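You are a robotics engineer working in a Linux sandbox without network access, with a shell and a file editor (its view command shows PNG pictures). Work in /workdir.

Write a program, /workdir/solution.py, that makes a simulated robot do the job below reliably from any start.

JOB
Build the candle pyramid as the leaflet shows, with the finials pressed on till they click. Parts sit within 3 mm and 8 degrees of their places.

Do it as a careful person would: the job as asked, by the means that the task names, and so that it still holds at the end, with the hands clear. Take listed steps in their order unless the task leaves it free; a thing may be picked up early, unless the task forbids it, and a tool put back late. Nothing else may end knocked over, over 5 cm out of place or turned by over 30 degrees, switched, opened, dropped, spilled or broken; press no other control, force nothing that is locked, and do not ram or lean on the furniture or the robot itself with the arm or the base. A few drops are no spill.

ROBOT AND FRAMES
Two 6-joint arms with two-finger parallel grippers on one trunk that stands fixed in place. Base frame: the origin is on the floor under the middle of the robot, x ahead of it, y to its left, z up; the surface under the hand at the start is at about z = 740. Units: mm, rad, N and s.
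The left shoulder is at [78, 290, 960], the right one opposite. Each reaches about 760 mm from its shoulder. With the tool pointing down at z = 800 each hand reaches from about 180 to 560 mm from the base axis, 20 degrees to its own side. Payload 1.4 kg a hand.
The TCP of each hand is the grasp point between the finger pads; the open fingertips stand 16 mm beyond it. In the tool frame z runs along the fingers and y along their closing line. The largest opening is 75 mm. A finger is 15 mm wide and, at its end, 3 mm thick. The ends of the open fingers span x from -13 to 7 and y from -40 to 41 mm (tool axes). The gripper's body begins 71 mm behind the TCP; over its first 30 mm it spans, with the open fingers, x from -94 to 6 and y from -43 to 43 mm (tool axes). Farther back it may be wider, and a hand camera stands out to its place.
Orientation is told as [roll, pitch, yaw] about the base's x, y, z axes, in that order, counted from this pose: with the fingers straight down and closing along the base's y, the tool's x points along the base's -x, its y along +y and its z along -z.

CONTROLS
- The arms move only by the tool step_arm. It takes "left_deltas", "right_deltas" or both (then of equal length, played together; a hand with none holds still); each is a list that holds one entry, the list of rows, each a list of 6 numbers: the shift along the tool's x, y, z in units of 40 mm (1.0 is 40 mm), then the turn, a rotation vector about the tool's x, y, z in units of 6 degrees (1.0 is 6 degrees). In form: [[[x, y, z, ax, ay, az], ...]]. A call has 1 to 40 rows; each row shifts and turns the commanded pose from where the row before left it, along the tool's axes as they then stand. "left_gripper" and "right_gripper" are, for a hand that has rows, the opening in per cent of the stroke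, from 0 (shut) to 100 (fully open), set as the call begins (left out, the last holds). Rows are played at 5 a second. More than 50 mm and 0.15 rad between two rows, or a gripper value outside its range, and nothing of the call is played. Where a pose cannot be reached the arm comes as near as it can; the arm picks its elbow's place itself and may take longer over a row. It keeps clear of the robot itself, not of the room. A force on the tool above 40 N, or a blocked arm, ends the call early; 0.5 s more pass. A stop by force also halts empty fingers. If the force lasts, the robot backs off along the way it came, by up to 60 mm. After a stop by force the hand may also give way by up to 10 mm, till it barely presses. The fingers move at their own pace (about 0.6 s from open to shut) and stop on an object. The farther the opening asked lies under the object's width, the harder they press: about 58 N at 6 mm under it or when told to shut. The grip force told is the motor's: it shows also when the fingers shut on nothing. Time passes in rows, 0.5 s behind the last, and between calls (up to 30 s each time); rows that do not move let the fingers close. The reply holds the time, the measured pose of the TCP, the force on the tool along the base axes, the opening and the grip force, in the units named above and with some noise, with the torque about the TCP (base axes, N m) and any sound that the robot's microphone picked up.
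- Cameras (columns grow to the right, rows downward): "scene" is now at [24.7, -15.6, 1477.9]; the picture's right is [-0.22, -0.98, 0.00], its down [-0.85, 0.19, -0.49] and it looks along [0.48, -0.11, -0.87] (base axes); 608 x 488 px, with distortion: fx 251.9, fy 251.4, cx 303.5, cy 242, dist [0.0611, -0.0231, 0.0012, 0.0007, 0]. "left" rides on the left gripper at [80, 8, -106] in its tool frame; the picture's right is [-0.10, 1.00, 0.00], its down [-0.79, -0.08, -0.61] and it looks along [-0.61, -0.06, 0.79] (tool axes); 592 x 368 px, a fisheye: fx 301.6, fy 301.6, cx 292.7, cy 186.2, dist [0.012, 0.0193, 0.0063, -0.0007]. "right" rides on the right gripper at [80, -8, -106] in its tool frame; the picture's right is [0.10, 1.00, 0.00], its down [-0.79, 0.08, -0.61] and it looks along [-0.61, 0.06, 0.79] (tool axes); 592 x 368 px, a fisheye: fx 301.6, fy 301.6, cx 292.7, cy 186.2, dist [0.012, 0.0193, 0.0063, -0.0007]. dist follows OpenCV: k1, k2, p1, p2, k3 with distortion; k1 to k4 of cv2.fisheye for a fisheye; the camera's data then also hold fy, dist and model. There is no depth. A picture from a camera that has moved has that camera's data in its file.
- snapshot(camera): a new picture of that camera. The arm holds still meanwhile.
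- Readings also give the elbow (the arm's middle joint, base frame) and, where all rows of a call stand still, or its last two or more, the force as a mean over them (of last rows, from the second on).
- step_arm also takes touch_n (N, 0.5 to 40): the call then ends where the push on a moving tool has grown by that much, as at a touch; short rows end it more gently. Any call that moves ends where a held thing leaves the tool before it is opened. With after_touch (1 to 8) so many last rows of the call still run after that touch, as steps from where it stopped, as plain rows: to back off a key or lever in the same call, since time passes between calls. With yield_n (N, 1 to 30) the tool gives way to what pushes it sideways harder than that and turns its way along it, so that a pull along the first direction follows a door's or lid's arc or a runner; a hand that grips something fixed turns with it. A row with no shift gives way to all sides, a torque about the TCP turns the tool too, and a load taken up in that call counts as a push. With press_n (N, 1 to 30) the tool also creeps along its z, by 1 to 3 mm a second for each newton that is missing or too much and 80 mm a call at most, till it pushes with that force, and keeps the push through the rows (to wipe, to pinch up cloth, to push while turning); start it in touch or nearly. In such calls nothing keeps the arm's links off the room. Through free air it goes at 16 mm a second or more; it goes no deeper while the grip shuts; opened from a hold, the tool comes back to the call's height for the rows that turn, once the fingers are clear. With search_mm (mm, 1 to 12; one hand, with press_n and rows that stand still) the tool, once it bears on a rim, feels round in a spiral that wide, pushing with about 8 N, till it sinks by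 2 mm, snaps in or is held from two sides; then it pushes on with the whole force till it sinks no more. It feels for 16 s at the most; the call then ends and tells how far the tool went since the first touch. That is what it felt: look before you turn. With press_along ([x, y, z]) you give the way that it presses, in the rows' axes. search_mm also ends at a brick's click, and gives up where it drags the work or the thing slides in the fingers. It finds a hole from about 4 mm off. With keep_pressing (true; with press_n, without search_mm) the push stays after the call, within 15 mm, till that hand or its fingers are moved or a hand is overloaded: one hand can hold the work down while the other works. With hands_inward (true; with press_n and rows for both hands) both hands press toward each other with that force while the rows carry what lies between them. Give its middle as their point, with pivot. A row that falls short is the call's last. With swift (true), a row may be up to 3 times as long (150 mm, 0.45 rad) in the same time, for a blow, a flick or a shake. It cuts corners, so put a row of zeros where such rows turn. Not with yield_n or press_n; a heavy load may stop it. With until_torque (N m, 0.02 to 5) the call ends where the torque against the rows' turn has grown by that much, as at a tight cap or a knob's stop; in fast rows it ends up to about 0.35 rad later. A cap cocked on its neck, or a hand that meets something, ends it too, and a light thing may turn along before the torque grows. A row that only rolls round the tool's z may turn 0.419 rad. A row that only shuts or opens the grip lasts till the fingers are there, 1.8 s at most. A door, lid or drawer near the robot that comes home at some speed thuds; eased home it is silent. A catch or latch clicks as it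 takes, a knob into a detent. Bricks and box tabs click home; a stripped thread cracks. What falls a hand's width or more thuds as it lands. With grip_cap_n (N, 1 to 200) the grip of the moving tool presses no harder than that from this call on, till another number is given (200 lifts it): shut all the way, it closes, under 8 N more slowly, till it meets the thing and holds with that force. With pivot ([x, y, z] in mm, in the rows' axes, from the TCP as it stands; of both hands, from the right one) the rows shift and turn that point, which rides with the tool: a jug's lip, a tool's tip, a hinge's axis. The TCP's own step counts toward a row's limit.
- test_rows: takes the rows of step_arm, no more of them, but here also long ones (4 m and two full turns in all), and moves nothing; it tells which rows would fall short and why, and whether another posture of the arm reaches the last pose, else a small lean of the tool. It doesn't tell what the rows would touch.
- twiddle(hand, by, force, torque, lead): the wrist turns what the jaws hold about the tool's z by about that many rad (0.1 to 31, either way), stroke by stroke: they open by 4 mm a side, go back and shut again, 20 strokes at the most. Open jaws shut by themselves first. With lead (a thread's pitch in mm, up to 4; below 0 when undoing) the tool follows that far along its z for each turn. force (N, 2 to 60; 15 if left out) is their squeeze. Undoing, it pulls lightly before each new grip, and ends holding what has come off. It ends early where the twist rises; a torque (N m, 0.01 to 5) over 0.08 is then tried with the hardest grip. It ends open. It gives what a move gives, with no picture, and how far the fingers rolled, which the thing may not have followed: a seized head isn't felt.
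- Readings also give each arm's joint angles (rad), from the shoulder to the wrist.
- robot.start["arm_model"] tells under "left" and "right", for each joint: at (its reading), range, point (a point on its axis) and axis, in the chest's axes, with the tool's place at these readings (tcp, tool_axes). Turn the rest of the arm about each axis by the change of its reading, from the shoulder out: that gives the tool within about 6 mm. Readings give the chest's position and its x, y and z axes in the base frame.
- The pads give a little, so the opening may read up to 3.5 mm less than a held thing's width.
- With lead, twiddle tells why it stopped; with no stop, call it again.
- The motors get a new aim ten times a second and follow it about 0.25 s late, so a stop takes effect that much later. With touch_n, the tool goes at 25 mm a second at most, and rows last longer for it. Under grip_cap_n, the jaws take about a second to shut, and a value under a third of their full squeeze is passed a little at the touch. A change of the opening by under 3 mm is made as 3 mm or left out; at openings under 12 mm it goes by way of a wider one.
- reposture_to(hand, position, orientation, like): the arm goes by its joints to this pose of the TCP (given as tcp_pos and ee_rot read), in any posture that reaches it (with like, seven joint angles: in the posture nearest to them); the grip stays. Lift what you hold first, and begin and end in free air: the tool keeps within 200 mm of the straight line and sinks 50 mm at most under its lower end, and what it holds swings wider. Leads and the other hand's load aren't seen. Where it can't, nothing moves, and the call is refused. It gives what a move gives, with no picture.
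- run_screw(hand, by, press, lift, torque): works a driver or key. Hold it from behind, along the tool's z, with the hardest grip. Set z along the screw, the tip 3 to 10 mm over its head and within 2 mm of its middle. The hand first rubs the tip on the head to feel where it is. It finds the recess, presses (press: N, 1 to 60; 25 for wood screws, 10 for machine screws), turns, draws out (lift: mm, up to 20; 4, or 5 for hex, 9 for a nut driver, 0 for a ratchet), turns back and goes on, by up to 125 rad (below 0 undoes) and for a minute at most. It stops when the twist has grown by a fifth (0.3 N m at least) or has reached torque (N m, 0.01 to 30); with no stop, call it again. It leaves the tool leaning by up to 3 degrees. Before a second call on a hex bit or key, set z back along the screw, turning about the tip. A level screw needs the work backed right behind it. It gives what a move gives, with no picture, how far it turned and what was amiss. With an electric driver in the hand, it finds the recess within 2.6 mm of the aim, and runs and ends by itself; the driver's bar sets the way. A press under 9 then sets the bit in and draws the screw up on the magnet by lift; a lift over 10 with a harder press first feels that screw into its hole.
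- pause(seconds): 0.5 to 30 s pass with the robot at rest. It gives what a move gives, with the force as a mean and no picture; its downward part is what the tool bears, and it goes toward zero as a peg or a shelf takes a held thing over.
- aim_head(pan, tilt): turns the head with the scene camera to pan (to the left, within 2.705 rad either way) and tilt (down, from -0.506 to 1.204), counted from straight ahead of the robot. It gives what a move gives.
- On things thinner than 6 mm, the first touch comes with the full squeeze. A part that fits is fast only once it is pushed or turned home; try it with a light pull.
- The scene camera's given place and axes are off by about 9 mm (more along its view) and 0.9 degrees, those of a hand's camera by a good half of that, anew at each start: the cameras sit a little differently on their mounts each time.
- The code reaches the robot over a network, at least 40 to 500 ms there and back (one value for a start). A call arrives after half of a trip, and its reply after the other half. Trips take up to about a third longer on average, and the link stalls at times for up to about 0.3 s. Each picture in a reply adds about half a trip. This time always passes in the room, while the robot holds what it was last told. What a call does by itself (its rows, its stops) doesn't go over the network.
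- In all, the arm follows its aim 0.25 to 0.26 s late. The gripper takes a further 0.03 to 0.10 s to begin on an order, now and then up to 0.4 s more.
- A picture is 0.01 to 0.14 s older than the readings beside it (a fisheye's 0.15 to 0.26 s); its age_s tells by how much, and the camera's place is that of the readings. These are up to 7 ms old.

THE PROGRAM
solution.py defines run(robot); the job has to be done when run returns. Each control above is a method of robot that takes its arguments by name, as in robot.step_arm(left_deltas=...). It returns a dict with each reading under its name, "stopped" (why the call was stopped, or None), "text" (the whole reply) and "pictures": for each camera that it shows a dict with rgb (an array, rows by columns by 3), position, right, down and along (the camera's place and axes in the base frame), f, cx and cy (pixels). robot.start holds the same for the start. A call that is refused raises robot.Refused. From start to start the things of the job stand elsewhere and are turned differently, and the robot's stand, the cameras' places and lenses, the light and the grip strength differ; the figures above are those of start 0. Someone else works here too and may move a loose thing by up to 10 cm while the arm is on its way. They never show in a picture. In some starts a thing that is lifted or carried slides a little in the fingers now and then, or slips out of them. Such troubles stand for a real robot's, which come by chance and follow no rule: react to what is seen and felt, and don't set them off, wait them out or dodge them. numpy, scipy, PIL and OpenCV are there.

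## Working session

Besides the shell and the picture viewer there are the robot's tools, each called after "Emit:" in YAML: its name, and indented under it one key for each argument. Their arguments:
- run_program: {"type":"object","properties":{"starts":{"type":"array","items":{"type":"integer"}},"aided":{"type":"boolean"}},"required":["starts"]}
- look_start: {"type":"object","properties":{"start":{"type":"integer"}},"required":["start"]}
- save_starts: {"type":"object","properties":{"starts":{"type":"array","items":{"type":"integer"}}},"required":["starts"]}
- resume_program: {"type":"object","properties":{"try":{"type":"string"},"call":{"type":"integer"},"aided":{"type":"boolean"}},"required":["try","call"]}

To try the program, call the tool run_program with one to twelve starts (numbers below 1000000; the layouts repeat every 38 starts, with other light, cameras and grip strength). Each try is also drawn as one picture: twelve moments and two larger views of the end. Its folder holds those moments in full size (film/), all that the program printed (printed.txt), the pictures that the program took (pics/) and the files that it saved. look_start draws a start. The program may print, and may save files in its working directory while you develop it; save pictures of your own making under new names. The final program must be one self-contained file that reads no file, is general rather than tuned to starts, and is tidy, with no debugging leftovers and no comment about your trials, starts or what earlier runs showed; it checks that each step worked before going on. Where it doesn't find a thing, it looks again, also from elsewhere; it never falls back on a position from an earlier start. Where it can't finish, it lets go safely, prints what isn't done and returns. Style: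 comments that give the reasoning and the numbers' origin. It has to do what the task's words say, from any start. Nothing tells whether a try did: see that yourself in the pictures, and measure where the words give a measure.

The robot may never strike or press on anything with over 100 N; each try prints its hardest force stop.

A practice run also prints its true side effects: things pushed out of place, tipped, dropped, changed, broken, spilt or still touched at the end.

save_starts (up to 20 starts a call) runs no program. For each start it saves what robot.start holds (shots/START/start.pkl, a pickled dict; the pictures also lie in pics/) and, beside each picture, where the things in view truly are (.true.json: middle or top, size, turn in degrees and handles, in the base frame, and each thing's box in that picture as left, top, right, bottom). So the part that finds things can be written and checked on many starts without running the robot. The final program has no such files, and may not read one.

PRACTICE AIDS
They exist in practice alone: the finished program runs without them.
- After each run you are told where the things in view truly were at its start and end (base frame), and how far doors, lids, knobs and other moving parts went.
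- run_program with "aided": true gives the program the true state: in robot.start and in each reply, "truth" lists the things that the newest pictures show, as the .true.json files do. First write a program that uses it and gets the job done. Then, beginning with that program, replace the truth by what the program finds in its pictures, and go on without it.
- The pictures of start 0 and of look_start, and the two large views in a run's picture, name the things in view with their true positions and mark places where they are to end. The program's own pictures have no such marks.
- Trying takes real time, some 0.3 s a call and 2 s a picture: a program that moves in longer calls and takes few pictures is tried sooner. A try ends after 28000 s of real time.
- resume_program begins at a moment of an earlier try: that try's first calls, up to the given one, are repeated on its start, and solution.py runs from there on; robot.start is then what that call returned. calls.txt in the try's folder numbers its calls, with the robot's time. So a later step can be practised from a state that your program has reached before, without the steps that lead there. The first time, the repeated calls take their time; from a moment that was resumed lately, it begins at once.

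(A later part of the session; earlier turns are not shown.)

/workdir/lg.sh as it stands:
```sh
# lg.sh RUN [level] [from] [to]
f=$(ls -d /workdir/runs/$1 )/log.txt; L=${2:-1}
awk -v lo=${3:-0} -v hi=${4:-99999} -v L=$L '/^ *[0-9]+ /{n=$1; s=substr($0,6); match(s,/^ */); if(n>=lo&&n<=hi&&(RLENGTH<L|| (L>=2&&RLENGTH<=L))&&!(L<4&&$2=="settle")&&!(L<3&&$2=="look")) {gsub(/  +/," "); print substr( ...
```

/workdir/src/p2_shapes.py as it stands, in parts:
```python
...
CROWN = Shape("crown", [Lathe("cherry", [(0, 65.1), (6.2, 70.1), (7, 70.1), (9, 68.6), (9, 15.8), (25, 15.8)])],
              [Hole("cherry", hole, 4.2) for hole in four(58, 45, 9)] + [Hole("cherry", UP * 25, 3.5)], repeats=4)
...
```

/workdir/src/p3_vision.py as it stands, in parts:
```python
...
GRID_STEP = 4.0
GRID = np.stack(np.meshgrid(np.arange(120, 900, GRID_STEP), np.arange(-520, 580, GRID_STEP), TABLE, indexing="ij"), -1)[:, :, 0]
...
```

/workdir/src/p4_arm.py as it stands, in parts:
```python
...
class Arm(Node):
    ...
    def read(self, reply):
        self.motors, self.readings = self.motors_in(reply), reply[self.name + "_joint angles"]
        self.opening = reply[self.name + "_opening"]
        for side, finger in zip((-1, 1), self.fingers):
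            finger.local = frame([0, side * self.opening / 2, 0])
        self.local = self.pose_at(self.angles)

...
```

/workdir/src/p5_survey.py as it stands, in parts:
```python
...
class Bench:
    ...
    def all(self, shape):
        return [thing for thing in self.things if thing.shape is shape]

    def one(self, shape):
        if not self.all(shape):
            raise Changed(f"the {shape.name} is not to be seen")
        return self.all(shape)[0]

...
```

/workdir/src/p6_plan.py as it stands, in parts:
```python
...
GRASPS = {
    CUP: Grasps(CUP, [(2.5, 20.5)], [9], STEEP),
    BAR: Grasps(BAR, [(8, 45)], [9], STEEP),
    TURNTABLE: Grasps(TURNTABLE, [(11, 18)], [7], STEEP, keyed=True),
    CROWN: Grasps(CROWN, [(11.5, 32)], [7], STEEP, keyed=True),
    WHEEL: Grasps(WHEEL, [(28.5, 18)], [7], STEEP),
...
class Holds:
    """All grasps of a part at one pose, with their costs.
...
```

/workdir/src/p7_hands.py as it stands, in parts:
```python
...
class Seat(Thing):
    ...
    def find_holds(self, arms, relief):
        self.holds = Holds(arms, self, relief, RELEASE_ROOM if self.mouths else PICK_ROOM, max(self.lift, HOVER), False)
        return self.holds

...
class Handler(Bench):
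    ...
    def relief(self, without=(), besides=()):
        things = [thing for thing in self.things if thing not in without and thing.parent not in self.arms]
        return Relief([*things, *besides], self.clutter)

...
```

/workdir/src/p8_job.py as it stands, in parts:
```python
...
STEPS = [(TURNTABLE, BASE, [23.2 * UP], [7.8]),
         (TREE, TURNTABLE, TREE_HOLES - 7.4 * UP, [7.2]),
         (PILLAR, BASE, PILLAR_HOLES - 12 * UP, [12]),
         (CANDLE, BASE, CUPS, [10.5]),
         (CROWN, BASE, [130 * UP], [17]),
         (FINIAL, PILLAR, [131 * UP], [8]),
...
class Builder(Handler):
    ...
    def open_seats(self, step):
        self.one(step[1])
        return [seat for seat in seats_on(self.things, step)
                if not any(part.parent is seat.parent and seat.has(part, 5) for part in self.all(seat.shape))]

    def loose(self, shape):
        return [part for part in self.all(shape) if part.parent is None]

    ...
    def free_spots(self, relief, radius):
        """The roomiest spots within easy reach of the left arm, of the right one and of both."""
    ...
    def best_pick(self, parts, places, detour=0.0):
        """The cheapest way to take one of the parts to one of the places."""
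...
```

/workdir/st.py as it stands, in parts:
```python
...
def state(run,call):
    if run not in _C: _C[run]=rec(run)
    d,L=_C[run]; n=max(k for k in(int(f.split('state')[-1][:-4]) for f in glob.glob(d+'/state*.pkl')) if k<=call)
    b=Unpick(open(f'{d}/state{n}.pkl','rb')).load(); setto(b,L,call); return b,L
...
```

```bash
cd /workdir && cat src/p6_plan.py; bash lg.sh 041_start37 2 0 125 | head -70
```

```text
# ---------------------------------------------------------------- room to move

def hand_points(opening):
    """Points on a hand's surface in its tool frame, closest together at the fingertips."""
    return np.vstack([FINGER_POINTS * [1, side, 1] + [0, side * opening / 2, 0] for side in (-1, 1)] + [BODY_POINTS])


FINGER_POINTS = np.vstack([solid.skin(spacing) for solid, spacing in zip(FINGERS[1].solids, (4, 8, 13, 13))])
BODY_POINTS = np.vstack([solid.skin(15.0) for solid in PALM.solids + WRIST.solids])
BALL = unit(np.array([corner for corner in itertools.product((-1, 0, 1), repeat=3) if any(corner)]))


def link_points(arm, angles):
    """Points on the forearm, the wrist and the motor that stands out from it, as balls of 42 mm along them."""
    angles = angles + arm.calibration.zeros
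    elbow, wrist, sideways = np.moveaxis(skeleton(angles), -2, 0)
    motor = sideways - 55 * (turn_z(angles[..., 0]) @ turn_y(slopes(angles)[..., 2]))[..., 0]
    centres = np.stack([wrist + (elbow - wrist) * share for share in np.linspace(0, 1, 6)] + [sideways, motor], -2)
    return (centres[..., None, :] + 42 * BALL).reshape(*angles.shape[:-1], 8 * len(BALL), 3) + arm.calibration.root


class Relief:
    """The heights of all that stands on the bench, on a grid of 1 mm, widened by a range of margins.

    Hands come and go from straight above, so the room under an overhang is of no use to them.
    """
    CORNER, CELLS = np.array([0, -700]), (1000, 1460)
    MARGINS = np.array([0, 1, 2, 3, 4, 6, 8, 11, 15, 20, 26])

    def __init__(self, things, clutter):
        first = ((self.CORNER - GRID[0, 0, :2]) / GRID_STEP)
        cells = [np.clip(np.round(first[k] + np.arange(self.CELLS[k]) / GRID_STEP), 0, GRID.shape[k] - 1) for k in (0, 1)]
        heights = np.int16(clutter[np.ix_(*(index.astype(int) for index in cells))])
        heights[:PLATE_FRONT - 6] = PLATE_TOP - TABLE
        for thing in things + [Thing(PEDESTAL, frame([60, y, TABLE]), FIXED) for y in (-300, 300)]:
            for points in thing.shape.skins:
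                self.raise_under(heights, moved(thing.pose, points) - [*self.CORNER, TABLE])
        layers = [heights]
        for step in np.diff(self.MARGINS):
            disc = np.hypot(*np.mgrid[-step:step + 1, -step:step + 1]) < step + 0.2 + 0.3 * (len(layers) % 2)
            layers.append(cv2.dilate(layers[-1], np.uint8(disc)))
        self.layers = np.stack(layers)

    @staticmethod
    def raise_under(heights, points):
        low = np.maximum(points[:, :2].min(0) - 1, 0).astype(int)
        window = heights[low[0]:max(int(points[:, 0].max()) + 2, 0), low[1]:max(int(points[:, 1].max()) + 2, 0)]
        solid, corners = np.zeros_like(window), np.int32(np.round(points[:, :2] - low))[:, ::-1]
        for height in np.unique(np.round(points[:, 2])) if window.size else ():
            cv2.fillConvexPoly(solid, cv2.convexHull(corners[points[:, 2] >= height - 1]), float(height))
        np.maximum(window, solid, out=window)

    def gaps(self, points, sideways=0.0, below=0.0):
        """For each list of points, the least level distance to anything, less the allowances."""
        x, y = (np.clip(points[..., k] + (0.5 - self.CORNER[k]), 0, self.CELLS[k] - 1).astype(np.int32) for k in (0, 1))
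        height = points[..., 2] - TABLE - below
        near = height < self.layers[-1][x, y]
        gaps = np.full(near.shape, 40.0, np.float32)
        gaps[near] = np.r_[-1, self.MARGINS][(height[near] >= self.layers[:, x[near], y[near]]).sum(0)]
        return (gaps - sideways).min(-1)

    def hides(self, points, eyes):
        """For each point and eye, whether anything stands between them."""
        return self.gaps(np.linspace(points, eyes, 20, axis=-2)[..., 2:, :]) < 0

    def hand_gaps(self, poses, points):
        # The farther from the TCP, the less exactly the hand's shape and place are known.
        allowance = np.clip(np.linalg.norm(points, axis=1) / 20 - 1.5, 0, 5)
        return self.gaps(moved(np.float32(poses), np.float32(points)), allowance, 1.2 + allowance)


def arm_points(arm, angles):
    """Points all over an arm, with what it holds, at one or many sets of joint angles."""
    points = hand_points(arm.opening)[::2]
    if arm.held:
        points = np.r_[points, moved(arm.held.local, arm.held.shape.skin[::len(arm.held.shape.skin) // 250 + 1])]
    return np.concatenate([moved(arm.pose_at(angles), points), link_points(arm, angles)], -2)


def ascent(arm, angles, relief, steps=30):
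    """Joint angles that lift the tool in steps of 10 mm.

    It goes straight up at first and while the elbow is well bent. After that it draws back as
    well, or the shoulder alone lifts it, whichever has more room.
    """
    path = [angles]
    for step in range(steps):
        here = path[-1]
        shifts = 10 * UP - np.array([[0], [4], [8]]) * level(here[0])
        ways = np.r_[arm.angles_at(shifted(arm.pose_at(here), shifts)), [here - [0, 0.02, 0, 0, 0, 0]]]
        straightening = (min(here[2], KINK + 0.65) - ways[:, 2]).clip(0) * (step > 2)
        costs = np.array([0, 0.3, 0.6, 1]) + 30 * straightening + 100 * (leeway(ways) < min(leeway(here), 0.04) - 1e-6)
        if costs.argmin() > 0:
            costs += 10 / relief.gaps(arm_points(arm, ways)).clip(0.5, 20)
        path.append(ways[costs.argmin()])


def over_the_top(arm, goal, relief):
    """The way up from where the arm is and the way down to the goal, high enough to cross between."""
    def clear(angles):
        return relief.gaps(arm_points(arm, angles), below=25.0) >= 20

    ways = [ascent(arm, arm.angles, relief), ascent(arm, goal, relief)]
    heights, ends = [arm.pose_at(way)[:, 2, 3] for way in ways], [np.argmax(clear(way)) for way in ways]
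    while max(ends) < len(ways[0]):
        up, down = ways[0][:ends[0] + 1], ways[1][ends[1]::-1]
        across = between(up[-1], down[0], strides(up[-1], down[0], 20, 0.1))
        if clear(across).all():
            return up, across, down
        ends[int(heights[1][ends[1]] < heights[0][ends[0]])] += 1
    raise Trouble(f"the {arm.name} arm has no free way")


def distance_between(arm, path, other, drop=0.0):
    """How near the arm comes along the path to the other one, also if that is lowered by the drop."""
    points = arm_points(other, other.angles_at(shifted(other.pose, np.unique([0, -drop / 2, -drop])[:, None] * UP)))
    return cKDTree(np.vstack(points)).query(arm_points(arm, path)[..., ::2, :], distance_upper_bound=100)[0].min()


# ---------------------------------------------------------------- grasps

SPINS = frame(rotation=turn_z(np.arange(0, 360, 10) * DEG))
PICK_ROOM, RELEASE_ROOM = 11.0, 7.0     # how much wider than the part the fingers open
HOVER = 48.0    # over a grasp; the fingertips then clear a pillar's top by 13


class Grasps:
    """The ways to hold a part across its axis, as tool poses in the part's frame.

    Each site gives the height over the foot where the pads end, and the part's width there.
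    The fingers are at one of the leans (degrees) from the axis, which they cross at one of the
    depths beyond the TCP. A keyed part has holes to line up, so its spin in the hand matters.
    """
    PAD = np.array([(6.8, 0, 16), (-4.2, 0, 16), (6.8, 0, 4), (-15, 0, 4)])

    def __init__(self, shape, sites, depths, leans, keyed=False, by_ends=False):
        rows = []
        for (rank, (height, width)), depth, lean in itertools.product(enumerate(sites), depths, leans):
            pose = frame(rotation=attitude(0, lean * DEG)) @ frame(-depth * UP)
            crossing = (height - moved(pose, self.PAD)[:, 2].min()) * UP
            if shape.distance(moved(shifted(pose, crossing), hand_points(width + 3))).min() > 0.3:
                # A small forward lean gives the hand's camera its best view, and a deep grip holds best.
                rows.append((shifted(pose, crossing), crossing, width, min(((lean - 20) / 60) ** 2, 2) + (depth / 12) ** 4 + 3 * rank))
        for side, height, lean in itertools.product((-90, 90), (2, 3.5), range(-30, 51, 20)) if by_ends else ():
            # Between foot and tip, to get a lying part out from where its sides cannot be reached.
            pose = frame(rotation=attitude(side * DEG, lean * DEG)) @ frame([-1.3, 0, -12])
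            pose = shifted(pose, (height - moved(pose, self.PAD)[:, 2].min()) * UP)
            rows.append((inverse(shape.rests()[1]) @ pose, shape.middle, shape.height, 5 + height / 2))
        self.poses, self.crossings, self.widths, self.costs = map(np.array, zip(*rows))
        self.keyed = keyed


STEEP, ANY_LEAN = range(-20, 70, 5), range(-120, 121, 10)
GRASPS = {
    CUP: Grasps(CUP, [(2.5, 20.5)], [9], STEEP),
    BAR: Grasps(BAR, [(8, 45)], [9], STEEP),
    TURNTABLE: Grasps(TURNTABLE, [(11, 18)], [7], STEEP, keyed=True),
    CROWN: Grasps(CROWN, [(11.5, 32)], [7], STEEP, keyed=True),
    WHEEL: Grasps(WHEEL, [(28.5, 18)], [7], STEEP),
    TREE: Grasps(TREE, [(15, 21), (24, 18), (35, 13)], [6, 10, 12], [*range(-150, -20, 15), *STEEP, *range(70, 151, 10)]),
    PILLAR: Grasps(PILLAR, [(104, 18), (46, 18)], [4, 11], ANY_LEAN),
    CANDLE: Grasps(CANDLE, [(40, 14)], [4, 12], ANY_LEAN),
    FINIAL: Grasps(FINIAL, [(2.5, 18)], [7, 11, 13], range(-145, 146, 10), by_ends=True),
    SHAFT: Grasps(SHAFT, [(130, 16)], [5, 11.5], ANY_LEAN),
}


def body_gaps(arm, angles, points):
    """How far a hand stays from the robot's body as the readings have it, since the robot refuses to go nearer."""
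    # Besides the hand itself it keeps two balls clear, one round the fingertips and one round their roots.
    points, radii = np.r_[points, [(0, 0, 10), (-44, 0, -30)]], np.r_[np.zeros(len(points)), 17, 45]
    x, y, z = np.moveaxis(moved(shifted(tool_pose(angles), [60, 300 * arm.side, 960]), points), -1, 0)
    plate = x - PLATE_FRONT, z - PLATE_TOP - 15
    pedestal = np.hypot(x - 60, np.abs(y) - 300) - PEDESTAL.radius, z - TABLE - PEDESTAL.height
    return (np.linalg.norm(np.clip([plate, pedestal], 0, None), axis=1).min(0) - radii).min(-1)


def pose_costs(arm, poses, relief, opening, lift=HOVER, reserve=1):
    """How awkward each tool pose is to come down to; infinite where it is out of reach or has no room.

    A plan keeps a reserve of both, since a part never sits in the fingers quite as planned.
    """
    angles = arm.angles_at(np.array([poses, shifted(poses, lift * UP)]))
    # A nearly straight elbow has little reach left for corrections, and makes them coarse.
    spare, angles = leeway(angles - [0, 0, 0.08, 0, 0, 0]).min(0), angles[0]
    left, gaps, points = np.flatnonzero(spare > 0.02 + 0.04 * reserve), np.zeros(len(poses)), hand_points(opening)
    for some in (points[ConvexHull(points).vertices], points[::6], points):
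        for batch in np.array_split(left, len(left) * len(some) // 200000 + 1):
            gaps[batch] = relief.hand_gaps(shifted(poses[batch], 2.5 * (1 - reserve) * UP), some)
            if (poses[batch, 0, 3] < 380).any():    # aims lead by 5 to 10 mm
                gaps[batch] = np.minimum(gaps[batch], (body_gaps(arm, angles[batch], some) - 10) / 3)
        left = left[gaps[left] >= reserve]
    costs = np.full(len(poses), np.inf)
    costs[left] = (8 / gaps[left].clip(0.5, 15) + 0.15 / spare[left].clip(None, 0.5) + 0.25 * (angles[left, 4:] ** 2).sum(1)
                   + (0.9 / (angles[left, 2] - KINK).clip(0.45, 1.2)) ** 4 - 0.3)
    costs[left[relief.gaps(link_points(arm, angles[left]), 8, 8) < 0]] = np.inf
    return costs


class Holds:
    """All grasps of a part at one pose, with their costs.

    The axes of the costs are: arm, grasp, choices that are free again at the next pose, and
    the spin in the hand that a keyed part keeps. A lying part may be taken a little askew,
    since the closing fingers turn it straight.
    """

    def __init__(self, arms, thing, relief, room=PICK_ROOM, lift=HOVER, picking=True):
        grasps, pose = GRASPS[thing.shape], thing.pose
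        choices = [(0, room)] + [(0, 6)] * picking + [(k * 15, room + abs(k) * 6) for k in (-1, 1, -2, 2) if picking and tilt_of(pose) > 1]
        skews, rooms = np.array(choices).T[..., None]
        spins = SPINS[::18] if thing.shape is BAR else SPINS[np.abs((pose @ SPINS)[:, 2, 1]) < 0.4]
        crossings = moved(pose, grasps.crossings)[:, None, None]
        tools = frame(crossings, turn_z(skews * DEG)) @ shifted(pose @ spins @ grasps.poses[:, None, None], -crossings)
        widths = grasps.widths[:, None, None]
        openings = np.broadcast_to(widths + rooms, tools.shape[:3])
        own = grasps.costs[:, None, None] / 2 + (skews * widths / 270) ** 2 + 3 * (rooms < room) + 25 * tools[..., 2, 1] ** 2
        costs = np.array([own] * len(arms))
        for (arm, each), opening in itertools.product(zip(arms, costs), np.unique(openings)):
            each[openings == opening] += pose_costs(arm, tools[openings == opening], relief, opening, lift)
        for (arm, each), (height, cost) in itertools.product(zip(arms, costs), [(lift, 4), (0, 1.5)] * picking):
            # Without a view of the part, the grasp has only the survey to go by.
            free = each < np.inf
            eyes = (tools[free] @ arm.mount)[:, :3, 3] + height * UP
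            each[free] += cost * relief.hides(np.broadcast_to(crossings, (*free.shape, 3))[free], eyes)
        axes = (len(tools), -1, len(SPINS) // 4) if grasps.keyed else (len(tools), -1, 1)
        self.tools, self.openings = tools.reshape(*axes, 4, 4), openings.reshape(axes)
        self.costs = costs.reshape(len(arms), *axes)
        self.least = self.costs.min(2, keepdims=True)


def viewpoints(arm, target):
    """Joint angles that show the target in the part of the hand's picture that the fingers leave free."""
    heading, dip, distance, aside, below = np.array(list(itertools.product(
        np.arange(0, 360, 15) * DEG, np.array([12, 25, 40, 55, 70]) * DEG, (185, 225, 280, 350, 430),
        np.array([-25, 0, 25]) * DEG, np.array([16, 25]) * DEG))).T
    sight = attitude(heading, np.pi / 2 - dip)
    rotation = sight @ turn_x(aside) @ turn_y(below)
    angles = arm.angles_at(frame(target - sight[:, :, 2] * distance[:, None] - rotation @ arm.mount[:3, 3], rotation))
    return angles[leeway(angles) > 0.08]


 1 pin left [ 0.51 0.17 0.12 -0.11 -0.17 -0.09] None
 3 pin right [ 0.25 0.14 -0.22 -0.23 -0.12 0.12] None
 6 find base 0.72/0.69@[552, 115, 756] 0.72/0.38@[551, 115, 756]
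 6 find crown 0.86/0.89@[638, -115, 753] 0.20/0.35@[400, 312, 752]
 6 find vane wheel 0.91/0.58@[598, 343, 763] 0.23/0.43@[372, 564, 763]
 6 find turntable 0.87/0.89@[486, -106, 753] 0.29/0.55@[596, -316, 753]
 6 find long rack 0.96/0.84@[366, 65, 753] 0.47/0.55@[650, 497, 752]
 6 find wide rack 0.77/0.54@[407, 340, 753] 0.59/0.63@[651, 515, 753]
 45 find leaflet 0.67/0.00@[797, 124, 877] 0.67/0.00@[797, 124, 877]
 45 find candle 0.91/0.00@[367, 414, 777] 0.90/0.00@[347, 270, 777] 0.90/0.00@[354, 317, 777] 0.86/0.00@[360, 365, 777] 0.14/0.00@[400, 263, 777]
 45 find pillar 0.71/0.00@[422, 405, 823] 0.66/0.00@[409, 309, 822] 0.65/0.00@[401, 261, 822] 0.65/0.00@[415, 357, 823] 0.51/0.00@[401, 262, 822]
 45 find fan shaft 0.60/0.00@[350, -30, 825] 0.12/0.00@[347, 161, 825]
 45 find tree 0.69/0.67@[300, 103, 767] 0.67/0.67@[395, 157, 767] 0.70/0.63@[296, 190, 767] 0.67/0.55@[288, 398, 767]
 45 find finial 0.84/0.81@[444, -12, 748] 0.80/0.80@[668, 65, 748] 0.84/0.73@[341, -114, 748] 0.74/0.78@[403, 78, 749] 0.55/0.41@[414, 499, 748]
 45 CHECKPOINT survey t=95 cpu=31 mem=229
 45 base move base [0. 0. 0.] 14.00 71.40 4.19
 45 base move base [ 0. 20. 0.] 14.00 70.94 4.19
 45 base move base [-10. 17.32 0. ] 14.00 70.41 4.19
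 45 base move base [-20. 0. 0.] 14.00 70.20 4.19
 45 base move base [ 0. 40. 0.] 14.00 26.60 4.19
 45 base move base [ 0. 60. 0.] 0.00 19.50 4.19
 45 base move base [ 0. 60. 0.] 14.00 18.06 4.18
 45 base move base [ 0. 85. 0.] 0.00 14.66 4.21
 45 base move base [ 0. 85. 0.] 14.00 13.79 4.18
 45 base move base [ 0. 115. 0.] 14.00 13.32 4.21
 45 CLEAR vane wheel [568. 339. 763.]
 45 TROUBLE no part for this step can be got at
 45 base move base [0. 0. 0.] 14.00 71.40 4.19
 45 base move base [ 0. 20. 0.] 14.00 70.94 4.19
 45 base move base [-10. 17.32 0. ] 14.00 70.41 4.19
 45 base move base [-20. 0. 0.] 14.00 70.20 4.19
 45 base move base [ 0. 40. 0.] 14.00 26.60 4.19
 45 base move base [ 0. 60. 0.] 0.00 19.50 4.19
 45 base move base [ 0. 60. 0.] 14.00 18.06 4.18
 45 base move base [ 0. 85. 0.] 0.00 14.66 4.21
 45 base move base [ 0. 85. 0.] 14.00 13.79 4.18
 45 base move base [ 0. 115. 0.] 14.00 13.32 4.21
 45 CLEAR vane wheel [568. 339. 763.]
 45 TROUBLE no part for this step can be got at
 45 base move base [0. 0. 0.] 14.00 71.40 4.19
 45 base move base [ 0. 20. 0.] 14.00 70.94 4.19
 45 base move base [-10. 17.32 0. ] 14.00 70.41 4.19
 45 base move base [-20. 0. 0.] 14.00 70.20 4.19
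 45 base move base [ 0. 40. 0.] 14.00 26.60 4.19
 45 base move base [ 0. 60. 0.] 0.00 19.50 4.19
 45 base move base [ 0. 60. 0.] 14.00 18.06 4.18
 45 base move base [ 0. 85. 0.] 0.00 14.66 4.21
 45 base move base [ 0. 85. 0.] 14.00 13.79 4.18
 45 base move base [ 0. 115. 0.] 14.00 13.32 4.21
 45 CLEAR vane wheel [568. 339. 763.]
 45 TROUBLE no part for this step can be got at
 78 fallen
 78 base move base [0. 0. 0.] 14.00 71.92 4.19
 78 base move base [-17.32 10. 0. ] 0.00 71.47 4.18
 78 base move base [-10. 17.32 0. ] 14.00 70.79 4.19
 78 base move base [-17.32 10. 0. ] 14.00 70.56 4.19
 78 base move base [ 0. 60. 0.] 0.00 19.69 4.18
 78 base move base [ 0. 60. 0.] 14.00 18.38 4.18
 78 base move base [ 0. 85. 0.] 0.00 15.27 4.21
 78 base move base [ 0. 115. 0.] 0.00 14.70 4.22
 78 base move base [ 0. 115. 0.] 14.00 13.71 4.21
 78 CLEAR vane wheel [569. 339. 763.]
 78 TROUBLE no part for this step can be got at
 78 base move base [0. 0. 0.] 14.00 71.92 4.19
 78 base move base [-17.32 10. 0. ] 0.00 71.47 4.18
 78 base move base [-10. 17.32 0. ] 14.00 70.79 4.19
 78 base move base [-17.32 10. 0. ] 14.00 70.56 4.19
 78 base move base [ 0. 60. 0.] 0.00 19.69 4.18
 78 base move base [ 0. 60. 0.] 14.00 18.38 4.18
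 78 base move base [ 0. 85. 0.] 0.00 15.27 4.21
```

```bash
cd /workdir && cat mp.py st.py && python mp.py 041_start37:45
```

```text
"""mp.py RUN:CALL ...: height maps of the last checkpoint before that call, with pick costs"""
import sys; A=sys.argv[1:]
exec(open('/workdir/st.py').read()); ims=[]
for x in A:
    run,c=x.split(':'); b,L=state(run,int(c))
    r=b.relief(); h=r.layers[0][120:800,300:1150]; im=cv2.applyColorMap(np.uint8(np.clip(np.sqrt(h.clip(0))*17,0,255)),cv2.COLORMAP_TURBO)[::-1,::-1].copy()
    for t in b.things:
        if t.parent is None and t.shape.is_small:
            k=Holds(b.arms,t,b.relief([t])).costs.min()
            if k>8:
                print(run,t.shape.name,t.middle.round(),t.pose[:3,2].round(1),'%.1f'%k,'free %.1f'%Holds(b.arms,t,Relief([],b.clutter*0)).costs.min()); cv2.circle(im,(int(450-t.middle[1]),int(800-t.middle[0])),24,(255,255,255),1)
    cv2.putText(im,x,(10,40),0,1,(255,255,255),2); ims.append(im)
ims+=[0*ims[0]]*(len(ims)%2*(len(ims)>1)); im=np.vstack([np.hstack(ims[k:k+2]) for k in range(0,len(ims),2)])
cv2.imwrite('/workdir/tmp/a.png',cv2.resize(im,None,fx=.7,fy=.7,interpolation=cv2.INTER_AREA))
"""state(run, call): the last checkpoint before that call, with arms set to the readings at that call."""
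import os; os.environ['OMP_NUM_THREADS']='1'; os.environ['OPENBLAS_NUM_THREADS']='1'
import sys,pickle,glob,json
os.makedirs('/workdir/tmp/w',exist_ok=True); os.chdir('/workdir/tmp/w')
exec(compile(open('/workdir/solution.py').read(),'/workdir/solution.py','exec'))
src=open('/workdir/d2.py').read(); exec(src[src.index('def rec('):src.index('class Replay')]); exec(src[src.index('def overlay('):src.index('KIND=')])
_C={}
def state(run,call):
    if run not in _C: _C[run]=rec(run)
    d,L=_C[run]; n=max(k for k in(int(f.split('state')[-1][:-4]) for f in glob.glob(d+'/state*.pkl')) if k<=call)
    b=Unpick(open(f'{d}/state{n}.pkl','rb')).load(); setto(b,L,call); return b,L
def setto(b,L,call):
    for a in b.arms: a.trim=np.eye(4); a.read(next(r for _,_,r in L[call::-1] if a.name+'_joint angles' in r))
def truth(L,call,word):
    return [(t['centre'],t['tilt']) for t in next(r['truth'] for _,_,r in L[call::-1] if r.get('truth')) if word in t['name']]
def pics(run,calls,crop=None,w=750):
    d,L=_C.get(run) or rec(run); ims=[]
    for c in calls:
        c=next(i for i in range(c,len(L)) if L[i][0]=='snapshot'); cam=L[c][1]['camera']; im=cv2.imread(L[c][2]['pictures'][cam]['file'])
        im=(np.clip((im/255.)**.75*1.15,0,1)*255).astype(np.uint8); im=im if cam=='scene' else im[::-1,::-1]
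        im=cv2.resize(im,(w,w*368//592),interpolation=cv2.INTER_CUBIC); cv2.putText(im,'%d %s'%(c,cam),(5,18),0,.6,(0,255,255),2); ims.append(im)
    ims+=[0*ims[0]]*(len(ims)%2*(len(ims)>1)); cv2.imwrite('/workdir/tmp/a.png',np.vstack([np.hstack(ims[k:k+2]) for k in range(0,len(ims),2)]))
import re
def commanded(L,a):
    """call -> joint aims of its rows, by adding up the rows"""
    P=tool_pose(a.motors_in(L[0][2])); out={}
    for i,(n,k,r) in enumerate(L):
        if a.name+'_deltas' not in k: continue
        m=re.search(r'row (\d+):[^)]*short by ([\d.]+) mm and ([\d.]+) rad',r['text']); out[i]=[]
        for j,row in enumerate(k[a.name+'_deltas'][0]):
            row=np.array(row)*np.repeat([40,6*DEG],3)
            if m and j+1==int(m[1]): P=P@twist(row*(1-float(m[2])/np.linalg.norm(row[:3]))); out[i]+=[tool_angles(P)]*2; break
            P=P@twist(row); out[i].append(tool_angles(P))
        if r['stopped']: P=tool_pose(a.motors_in(r))
    return out
def replay_look(b,run,call,subjects,arms):
    d,L=_C[run]; setto(b,L,call)
    if not hasattr(b,'casts'): b.casts=old_casts(d+'/x')
    def picture(cam):
        c=next(i for i in range(call,0,-1) if L[i][0]=='snapshot' and L[i][1]['camera']==cam)
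        return dict(with_rgb(d,L[c][2])['pictures'][cam],bench=b.casts[cam])
    b.picture=picture; return b.look(arms,subjects)
041_start37 finial [668.  65. 748.] [-0.1 -1.  -0.1] inf free 5.2
```

View /workdir/tmp/a.png

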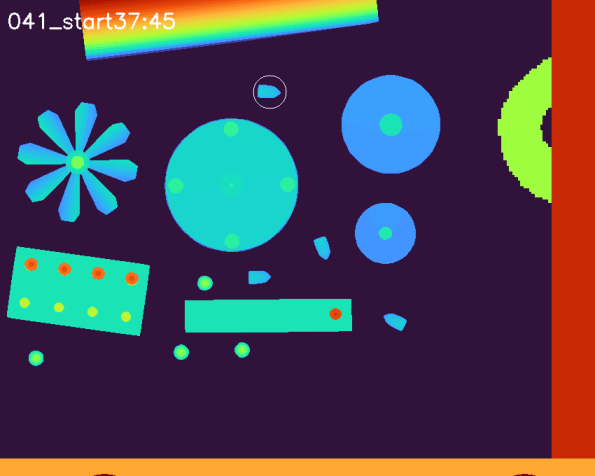

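```bash
cd /workdir && grep -h "RAKE\|CHECKPOINT rake" runs/041_start*/log.txt | cut -c1-150; grep -n "TROUBLE\|CHECKPOINT" runs/041_start24/log.txt | cut -c1-100 | tail -18
```

```text
 378 RAKE pick 21.38 19.17
 394 RAKE [742.78 -66.68 748.43] [-0.42  0.9  -0.09] way [-56.38 -20.52   0.  ] pillar [-0.32 -0.11  0.94] cost 18.99 inf
 440 CHECKPOINT rake t=1089 cpu=362 mem=361
 440 RAKE [705.6  -83.37 748.38] [-0.93  0.35 -0.09] way [-45.96 -38.57   0.  ] pillar [-0.32 -0.11  0.94] cost 11.72 inf
 482 CHECKPOINT rake t=1209 cpu=371 mem=361
 482 RAKE [697.88 -99.58 748.39] [-0.86  0.5  -0.09] way [-56.38 -20.52   0.  ] pillar [-0.33 -0.1   0.94] cost 9.71 inf
 528 CHECKPOINT rake t=1335 cpu=381 mem=361
 528 RAKE [692.21 -71.23 748.44] [-0.99 -0.1  -0.09] way [-45.96 -38.57   0.  ] pillar [-0.32 -0.12  0.94] cost 10.41 inf
 580 CHECKPOINT rake t=1470 cpu=389 mem=361
 580 RAKE [671.4  -76.42 748.42] [ 0.96 -0.26 -0.09] way [-10.42 -59.09   0.  ] pillar [-0.08 -0.03  1.  ] cost 9.23 inf
 626 CHECKPOINT rake t=1593 cpu=398 mem=361
 334 RAKE pick 18.10 15.75
 346 RAKE [736.52  26.17 748.39] [ 0.96  0.28 -0.09] way [-56.38 -20.52   0.  ] pillar [-0.32  0.13  0.94] cost 15.24 inf
 378 CHECKPOINT rake t=890 cpu=398 mem=325
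 378 RAKE [687.16  -4.48 748.41] [-0.59 -0.8  -0.09] way [-45.96 -38.57   0.  ] pillar [-0.31  0.15  0.94] cost 9.54 inf
 412 CHECKPOINT rake t=1002 cpu=406 mem=325
 274 RAKE pick 12.92 10.24
 289 RAKE [688.1   -1.25 748.39] [ 0.13  0.99 -0.09] way [-45.96 -38.57   0.  ] pillar [-0.31  0.15  0.94] cost 10.89 inf
 321 CHECKPOINT rake t=744 cpu=166 mem=355
 321 RAKE [662.35   6.18 748.39] [ 0.6   0.8  -0.09] way [-45.96 -38.57   0.  ] pillar [-0.31  0.15  0.94] cost 8.26 inf
 359 CHECKPOINT rake t=855 cpu=174 mem=355
 359 RAKE [672.    -8.84 748.4 ] [ 0.58  0.81 -0.09] way [-30.   -51.96   0.  ] pillar [-0.3   0.16  0.94] cost 8.96 inf
 398 CHECKPOINT rake t=962 cpu=182 mem=355
265: 446 CHECKPOINT pillar t=1081 cpu=410 mem=325
294: 488 CHECKPOINT pillar t=1168 cpu=415 mem=325
322: 537 CHECKPOINT pillar t=1275 cpu=420 mem=325
352: 583 CHECKPOINT pillar t=1374 cpu=424 mem=325
383: 634 CHECKPOINT candle t=1484 cpu=429 mem=325
439: 721 TROUBLE the candle does not go in
481: 794 CHECKPOINT candle t=1805 cpu=444 mem=325
515: 851 CHECKPOINT candle t=1928 cpu=449 mem=325
547: 910 CHECKPOINT candle t=2056 cpu=454 mem=325
549: 910 TROUBLE no part for this step can be got at
551: 912 TROUBLE no part for this step can be got at
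553: 912 TROUBLE no part for this step can be got at
556: 947 TROUBLE no part for this step can be got at
558: 947 TROUBLE no part for this step can be got at
560: 947 TROUBLE no part for this step can be got at
563: 982 TROUBLE no part for this step can be got at
585:    note("TROUBLE", trouble); trouble_hook(self)  #DEV
588:    if os.path.exists('/workdir/tmp/stop_on_trouble') or TROUBLES[0]>7 or CLOCK[0].time>3300: tr
```

```bash
cd /workdir && bash lg.sh 041_start24 3 0 130 | grep -v "find\|look" | head -30;  bash lg.sh 041_start24 3 583 915 | grep -v "look\|push" | cut -c1-130; python mp.py 041_start24:910
```

```text
 1 pin left [ 0.13 -0.13 0.02 -0.29 -0.5 -0.68] None
 3 pin right [0. 0. 0. 0. 0. 0.] None
 45 CHECKPOINT survey t=107 cpu=30 mem=229
 45 base move base [-10. 17.32 0. ] 28.00 14.82 4.22
 45 base move base [-17.32 10. 0. ] 28.00 10.30 4.23
 45 base move base [-20. 0. 0.] 28.00 6.68 4.23
 45 base move base [-17.32 -10. 0. ] 28.00 6.06 4.24
 45 base move base [0. 0. 0.] 42.00 3.60 4.32
 45 base move base [-17.32 10. 0. ] 42.00 3.07 4.30
 45 base move base [-20. 0. 0.] 42.00 2.94 4.30
 52 at grasp [-0.08 -0.08 -0.54]
 53 opening 20.10 20.50 [-37.24 50.84 67.22]
 58 base now [577.02 104.18 740.22] 126.39
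 58 CLEAR finial [473. 35. 748.]
 58 pick [472.73 34.52 748.38] tilt 95 left 3.34 [ 0.41 -0.29 -0.87]
 68 at grasp [ 0.66 -0.05 -0.02]
 69 opening 16.70 18.00 [11.46 -0.29 5.07]
 71 deliver station [ 396. -128. 748.43] 0.86 [ 0.38 -0.38 -0.84]
 82 FETCH turntable for [577.37 104.4 763.48] cost 2.63
 82 pick [ 492.89 -160.91 753.48] tilt 0 left 1.59 [ 0.67 -0.36 -0.64]
 90 at grasp [-0.44 0.16 -0.7 ]
 91 opening 16.70 18 [16.05 0.06 20.96]
 93 deliver SEAT [577.46 104.4 776.88] 0.85 [ 0.74 -0.19 -0.65]
 100 observer [ -70.89 -264.55 58.22] 0.74 260 8
 111 miss [-0.64 0.58] h 3.67 [-0.16 -0.05 -0. ]
 118 miss [-0.48 0.18] h 4.14 [-0.38 -0.15 0. ]
 119 dipped [-1.32 0.53 -1.96]
 120 dipped [-1.3 0.52 -1.87]
 122 seen [-0.85 0.43 -1.84]
 123 lowered [ 1. -0.07 5.6 ]
 583 CHECKPOINT pillar t=1374 cpu=424 mem=325
 583 FETCH candle for [639.42 158.52 760.41] cost 5.30
 583 pick [435.36 429.11 777.05] tilt 0 left 1.13 [ 0.81 0.3 -0.5 ]
 595 at grasp [-0.02 -0.88 0.89]
 596 opening 12.90 14 [46. 0.79 29.99]
 598 deliver SEAT [639.49 158.52 793.26] 4.84 [ 0.27 -0.8 -0.53]
 607 observer [-306.4 -82.1 147.92] 0.27 103 91
 619 miss [-0.06 0.16] h 7.11 [-0.1 0.1 -0. ]
 620 dipped [-0.45 0.05 -1.74]
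 621 dipped [-0.48 0.06 -1.7 ]
 623 seen [-0.49 0.2 -1.48]
 624 lowered [ 0.06 -0.11 6.99]
 633 RESULT [ 0.82 0.11 -0.05] 1.79
 633 fallen tr50 tr63 tr55 tr74 pi76 pi85 pi86 pi75 ca95
 634 CHECKPOINT candle t=1484 cpu=429 mem=325
 634 FETCH candle for [628.12 47.45 760.22] cost 7.86
 634 pick [431.91 283.24 776.71] tilt 0 right 3.93 [ 0.56 0.66 -0.5 ]
 644 at grasp [1.11 0.16 0.98]
 645 opening 12.90 14 [42.98 1.05 35.56]
 647 deliver SEAT [628.18 47.41 793.07] 4.70 [ 0.43 0.74 -0.52]
 657 observer [-55.51 207.18 179.98] 0.30 247 189
 664 miss [ 0.38 -0.86] h 5.66 [ 0.4 0.1 -0. ]
 669 miss [-0.8 0.95] h 6.78 [0.79 0.03 0. ]
 674 miss [0.28 0.19] h 6.57 [ 0.74 -0.23 0. ]
 675 dipped [0.38 0.48 0.76]
 676 dipped [0.53 0.32 0.72]
 678 seen [0.32 0.24 1.01]
 691 miss [ 0.79 -0.74] h 5.99 [ 0.63 -0.74 0. ]
 695 miss [-0.14 -0.21] h 6.24 [ 0.67 -0.45 0. ]
 696 dipped [0.34 0.01 2.04]
 697 dipped [-0.21 0. 0.84]
 699 seen [-0.02 -0.21 1.27]
 704 miss [0.41 0.36] h 6.85 [ 0.96 -0.56 0. ]
 705 dipped [ 0.24 0.42 -0.74]
 706 dipped [ 0.33 0.51 -0.98]
 708 seen [ 0.03 0.04 -0.48]
 716 miss [ 0.16 -0.03] h 5.36 [ 0.63 -0.69 0. ]
 717 dipped [0.1 0.18 0.8 ]
 718 dipped [-0.32 -0.09 -1.15]
 720 seen [-0.12 -0.11 -0.64]
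 721 TROUBLE the candle does not go in
 727 deliver SEAT [627.88 47.3 793.18] 7.21 [ 0.43 0.75 -0.5 ]
 734 observer [-69.39 258.98 224.98] 0.24 229 179
 746 miss [-0.48 0.66] h 4.90 [-0.07 -0.13 -0. ]
 755 miss [ 0.47 -0.26] h 4.63 [-0.32 -0.19 -0. ]
 756 dipped [-0.3 -0.01 -1.07]
 757 dipped [-0.51 0.37 -0.98]
 759 seen [ 0.09 -0.47 -0.99]
 760 lowered [ 4.1 1.33 10.84]
 765 HEARD None stopped in row 4 (right hand): the arm was blocked; the commanded pose is now the measured one
 771 RESULT [-0.65 -0.64 2.51] 1.00
 771 fallen tr67 tr46 tr78 tr73 pi81 pi77 pi73 pi74 ca94
 772 pick [627.12 47.08 795.58] tilt 1 right 2.25 [ 0.47 0.82 -0.33]
 774 pin right [ -0.17 -6.51 72.17 -39.23 -0.41 0.11] None
 785 at grasp [-0.54 -0.38 0.04]
 786 opening 12.90 14 [47.69 0.09 21.4 ]
 794 RESULT [-0. 1.09 0.39] 1.03
 794 fallen tr42 tr59 tr42 tr66 pi71 pi42 pi75 pi65 ca90 ca89
 794 CHECKPOINT candle t=1805 cpu=444 mem=325
 794 FETCH candle for [524.78 170.63 761.21] cost 1.85
 794 pick [433.33 331.76 776.81] tilt 0 left 0.87 [ 0.49 0.09 -0.87]
 810 at grasp [-0.88 -0.51 -0.15]
 811 opening 12.90 14 [25.95 0.11 51.01]
 813 deliver SEAT [524.91 170.55 794.06] 0.96 [ 0.5 -0.09 -0.86]
 822 observer [-193.66 -193.66 58.22] 0.39 262 86
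 832 miss [-0.3 0.86] h 5.58 [-0.21 -0.04 0. ]
 836 miss [ 0.23 -0.15] h 5.80 [-0.55 -0.07 0. ]
 837 dipped [-0.85 0.03 -2.15]
 839 seen [-0.49 -0.07 -2.41]
 840 lowered [ 0.15 -0.26 4.39]
 849 RESULT [-0.13 -0.09 -0.49] 0.78
 849 fallen tr60 tr68 tr76 tr69 pi79 pi83 pi75 pi72 ca95 ca42 ca95
 851 CHECKPOINT candle t=1928 cpu=449 mem=325
 851 FETCH candle for [511.94 58.89 760.6 ] cost 2.02
 851 pick [434.65 380.36 776.93] tilt 0 left 0.92 [ 0.63 0.11 -0.77]
 863 at grasp [-0.52 -0.19 0.93]
 864 opening 12.90 14 [35.28 -0.15 45.61]
 866 deliver SEAT [512.08 58.84 793.44] 1.04 [ 0.64 0.1 -0.76]
 880 observer [ 70.89 -264.55 58.22] 0.48 367 38
 894 miss [0.25 0.23] h 5.39 [-0.22 -0.88 0. ]
 895 dipped [-0. 0.96 -1.5 ]
 896 dipped [-0.19 0.92 -1.47]
 898 seen [-0.08 0.39 -1.66]
 899 lowered [ 1.27 -0.31 8.76]
 908 RESULT [-0.09 -0.2 -0.29] 0.68
 908 fallen tr70 tr77 tr42 tr74 pi60 pi77 pi84 pi81 ca90 ca89 ca94 ca93
 910 CHECKPOINT candle t=2056 cpu=454 mem=325
 910 FETCH crown for [572.81 109.52 870.42] cost inf
 910 TROUBLE no part for this step can be got at
 912 FETCH crown for [572.81 109.52 870.42] cost inf
 912 TROUBLE no part for this step can be got at
 912 FETCH crown for [572.81 109.52 870.42] cost inf
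 912 TROUBLE no part for this step can be got at
<run_path>.Trouble: no part for this step can be got at
RuntimeError: stop
041_start24 finial [662. -42. 748.] [-0.1 -1.  -0.1] 23.0 free 8.9
```

View /workdir/tmp/a.png

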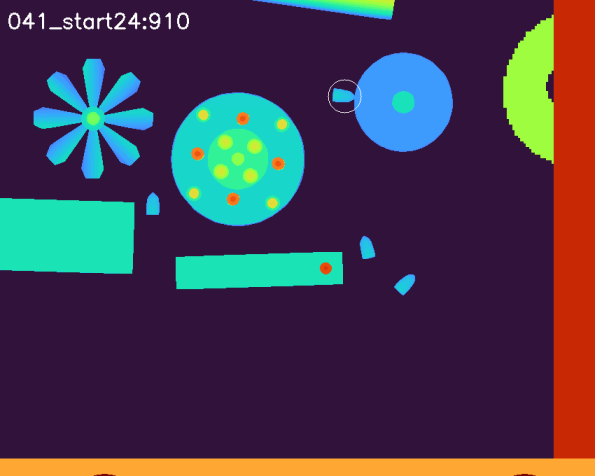

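```bash
cd /workdir && cat > tmp/q.py <<'E'
exec(open('/workdir/st.py').read())
np.set_printoptions(precision=1,suppress=True,linewidth=150)
b,L=state('041_start24',910)
seat=b.open_seats(STEPS[4])[0]; r=b.relief(); seat.find_holds(b.arms,r); print('seat',seat.holds.least.min(1)[:,0])
p=b.one(CROWN); h=Holds(b.arms,p,b.relief([p])); print('pick',h.least.min(1)[:,0])
print(CROWN.reach,CROWN.radius,b.free_spots(r,80),b.free_spots(b.relief([p]),80))
ims=[]
for run,c in(('041_start24',910),('041_start37',45)):
    b,L=state(run,c); r=b.relief()
    heights = r.layers[0][tuple(np.moveaxis(GRID[..., :2] - r.CORNER, -1, 0).astype(int))]
    bench = ndimage.binary_fill_holes(ndimage.binary_closing(b.bare, iterations=3))
    ims.append(np.dstack([b.bare*120,bench*120,(heights>0)*255]).astype(np.uint8)[::-1,::-1])
print(GRID[0,0],GRID[-1,-1],GRID_STEP)
cv2.imwrite('/workdir/tmp/a.png',cv2.resize(np.vstack(ims),None,fx=2,fy=2,interpolation=0))
E
python tmp/q.py
```

```text
seat [[1.1 1.1 1.  1.  1.  1.  1.1 1.2 1.3]
 [1.4 1.4 1.6 2.3 6.2 7.6 2.4 1.7 1.4]]
pick [[inf inf inf inf inf inf inf inf inf]
 [2.  1.5 1.3 1.2 1.2 1.3 1.6 2.6 4.1]]
70.38252624053786 70.10000000000001 [] [array([ 564., -112.,  740.]), array([ 644., -136.,  740.])]
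[ 120. -520.  740.] [896. 576. 740.] 4.0
```

View /workdir/tmp/a.png

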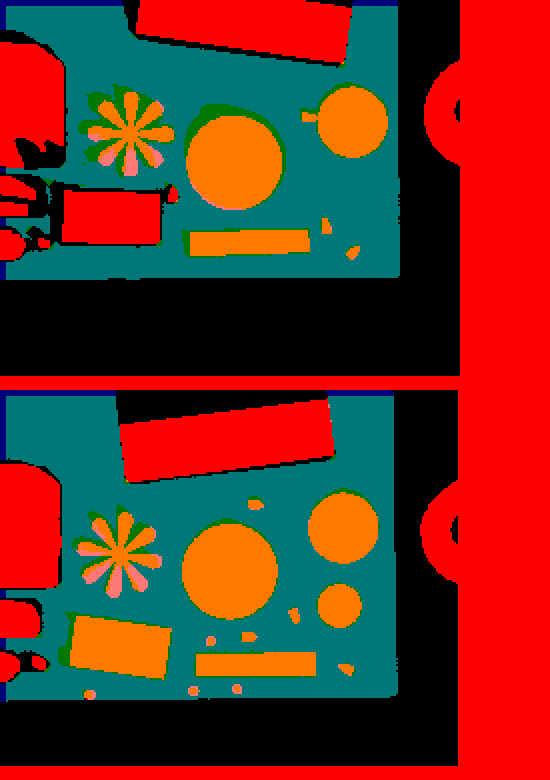

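```bash
cd /workdir && cat > tmp/q.py <<'E'
exec(open('/workdir/st.py').read())
np.set_printoptions(precision=1,suppress=True,linewidth=150)
b,L=state('041_start24',910)
seat=b.open_seats(STEPS[4])[0]; r=b.relief(); seat.find_holds(b.arms,r)
p=b.one(CROWN); h=Holds(b.arms,p,b.relief([p]))
print(np.c_[seat.holds.least[1,:,0],h.least[1,:,0]][-8:])
print(len(GRASPS[CROWN].poses))
print(b.best_pick([p],[seat])[0], b.loose(CROWN), [ (t.shape.name,t.parent) for t in b.all(CROWN)])
E
python tmp/q.py; sed -n 540,560p runs/041_start24/log.txt | cut -c1-150
```

```text
[[ inf  inf  inf  inf  inf  inf  inf  inf  inf  inf  inf  inf  inf  inf  inf  inf  inf  inf]
 [ inf  inf  inf  inf  inf  inf  inf  inf  inf  inf  inf  inf 11.5  inf  inf  inf  inf  inf]
 [ inf  inf  inf  inf  inf  inf  inf  inf  inf 11.2  4.5  3.1  2.7  2.8  3.6  6.4  inf  inf]
 [ inf  inf  inf  inf  inf  inf  inf  inf  inf  3.4  2.1  1.6  1.5  1.6  1.8  2.5  5.2 11.3]
 [ inf  inf  inf  inf  inf  inf  inf  inf  inf  2.   1.5  1.3  1.2  1.2  1.3  1.6  2.6  4.1]
 [ 3.   3.4  5.9  inf  inf  inf  inf  6.5  3.5  inf  inf  inf  inf  inf  inf  inf  inf  inf]
 [ 1.7  1.8  2.3  4.4  inf  inf  4.8  2.4  1.9  inf  inf  inf  inf  inf  inf  inf  inf  inf]
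 [ 1.4  1.4  1.6  2.3  6.2  7.6  2.4  1.7  1.4  inf  inf  inf  inf  inf  inf  inf  inf  inf]]
18
inf [<__main__.Thing object at 0x7faca2769b50>] [('crown', None)]
 899    lowered [ 1.27 -0.31  8.76]
 900    push 4 [-6.12 -0.27  3.81]
 901    push 8 [-8.19 -1.02 -2.93]
 902    push 12 [-10.26  -0.85  -4.57]
 908   look 127 va78 cr70 ba75 ca92 | lo61 va73 ba59 ca93 arm [-1.5 -0.7  1.2]
 908 RESULT [-0.09 -0.2  -0.29] 0.68
 908   fallen tr70 tr77 tr42 tr74 pi60 pi77 pi84 pi81 ca90 ca89 ca94 ca93
 910 CHECKPOINT candle t=2056 cpu=454 mem=325
 910 FETCH crown for [572.81 109.52 870.42] cost inf
 910 TROUBLE no part for this step can be got at
 912 FETCH crown for [572.81 109.52 870.42] cost inf
 912 TROUBLE no part for this step can be got at
 912 FETCH crown for [572.81 109.52 870.42] cost inf
 912 TROUBLE no part for this step can be got at
 947   fallen tr85 tr80 tr83 tr79 pi85 pi83 pi86 pi79 ca96 ca96 ca96 ca97
 947 FETCH crown for [571.25 111.01 870.43] cost inf
 947 TROUBLE no part for this step can be got at
 947 FETCH crown for [571.25 111.01 870.43] cost inf
 947 TROUBLE no part for this step can be got at
 947 FETCH crown for [571.25 111.01 870.43] cost inf
 947 TROUBLE no part for this step can be got at
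```

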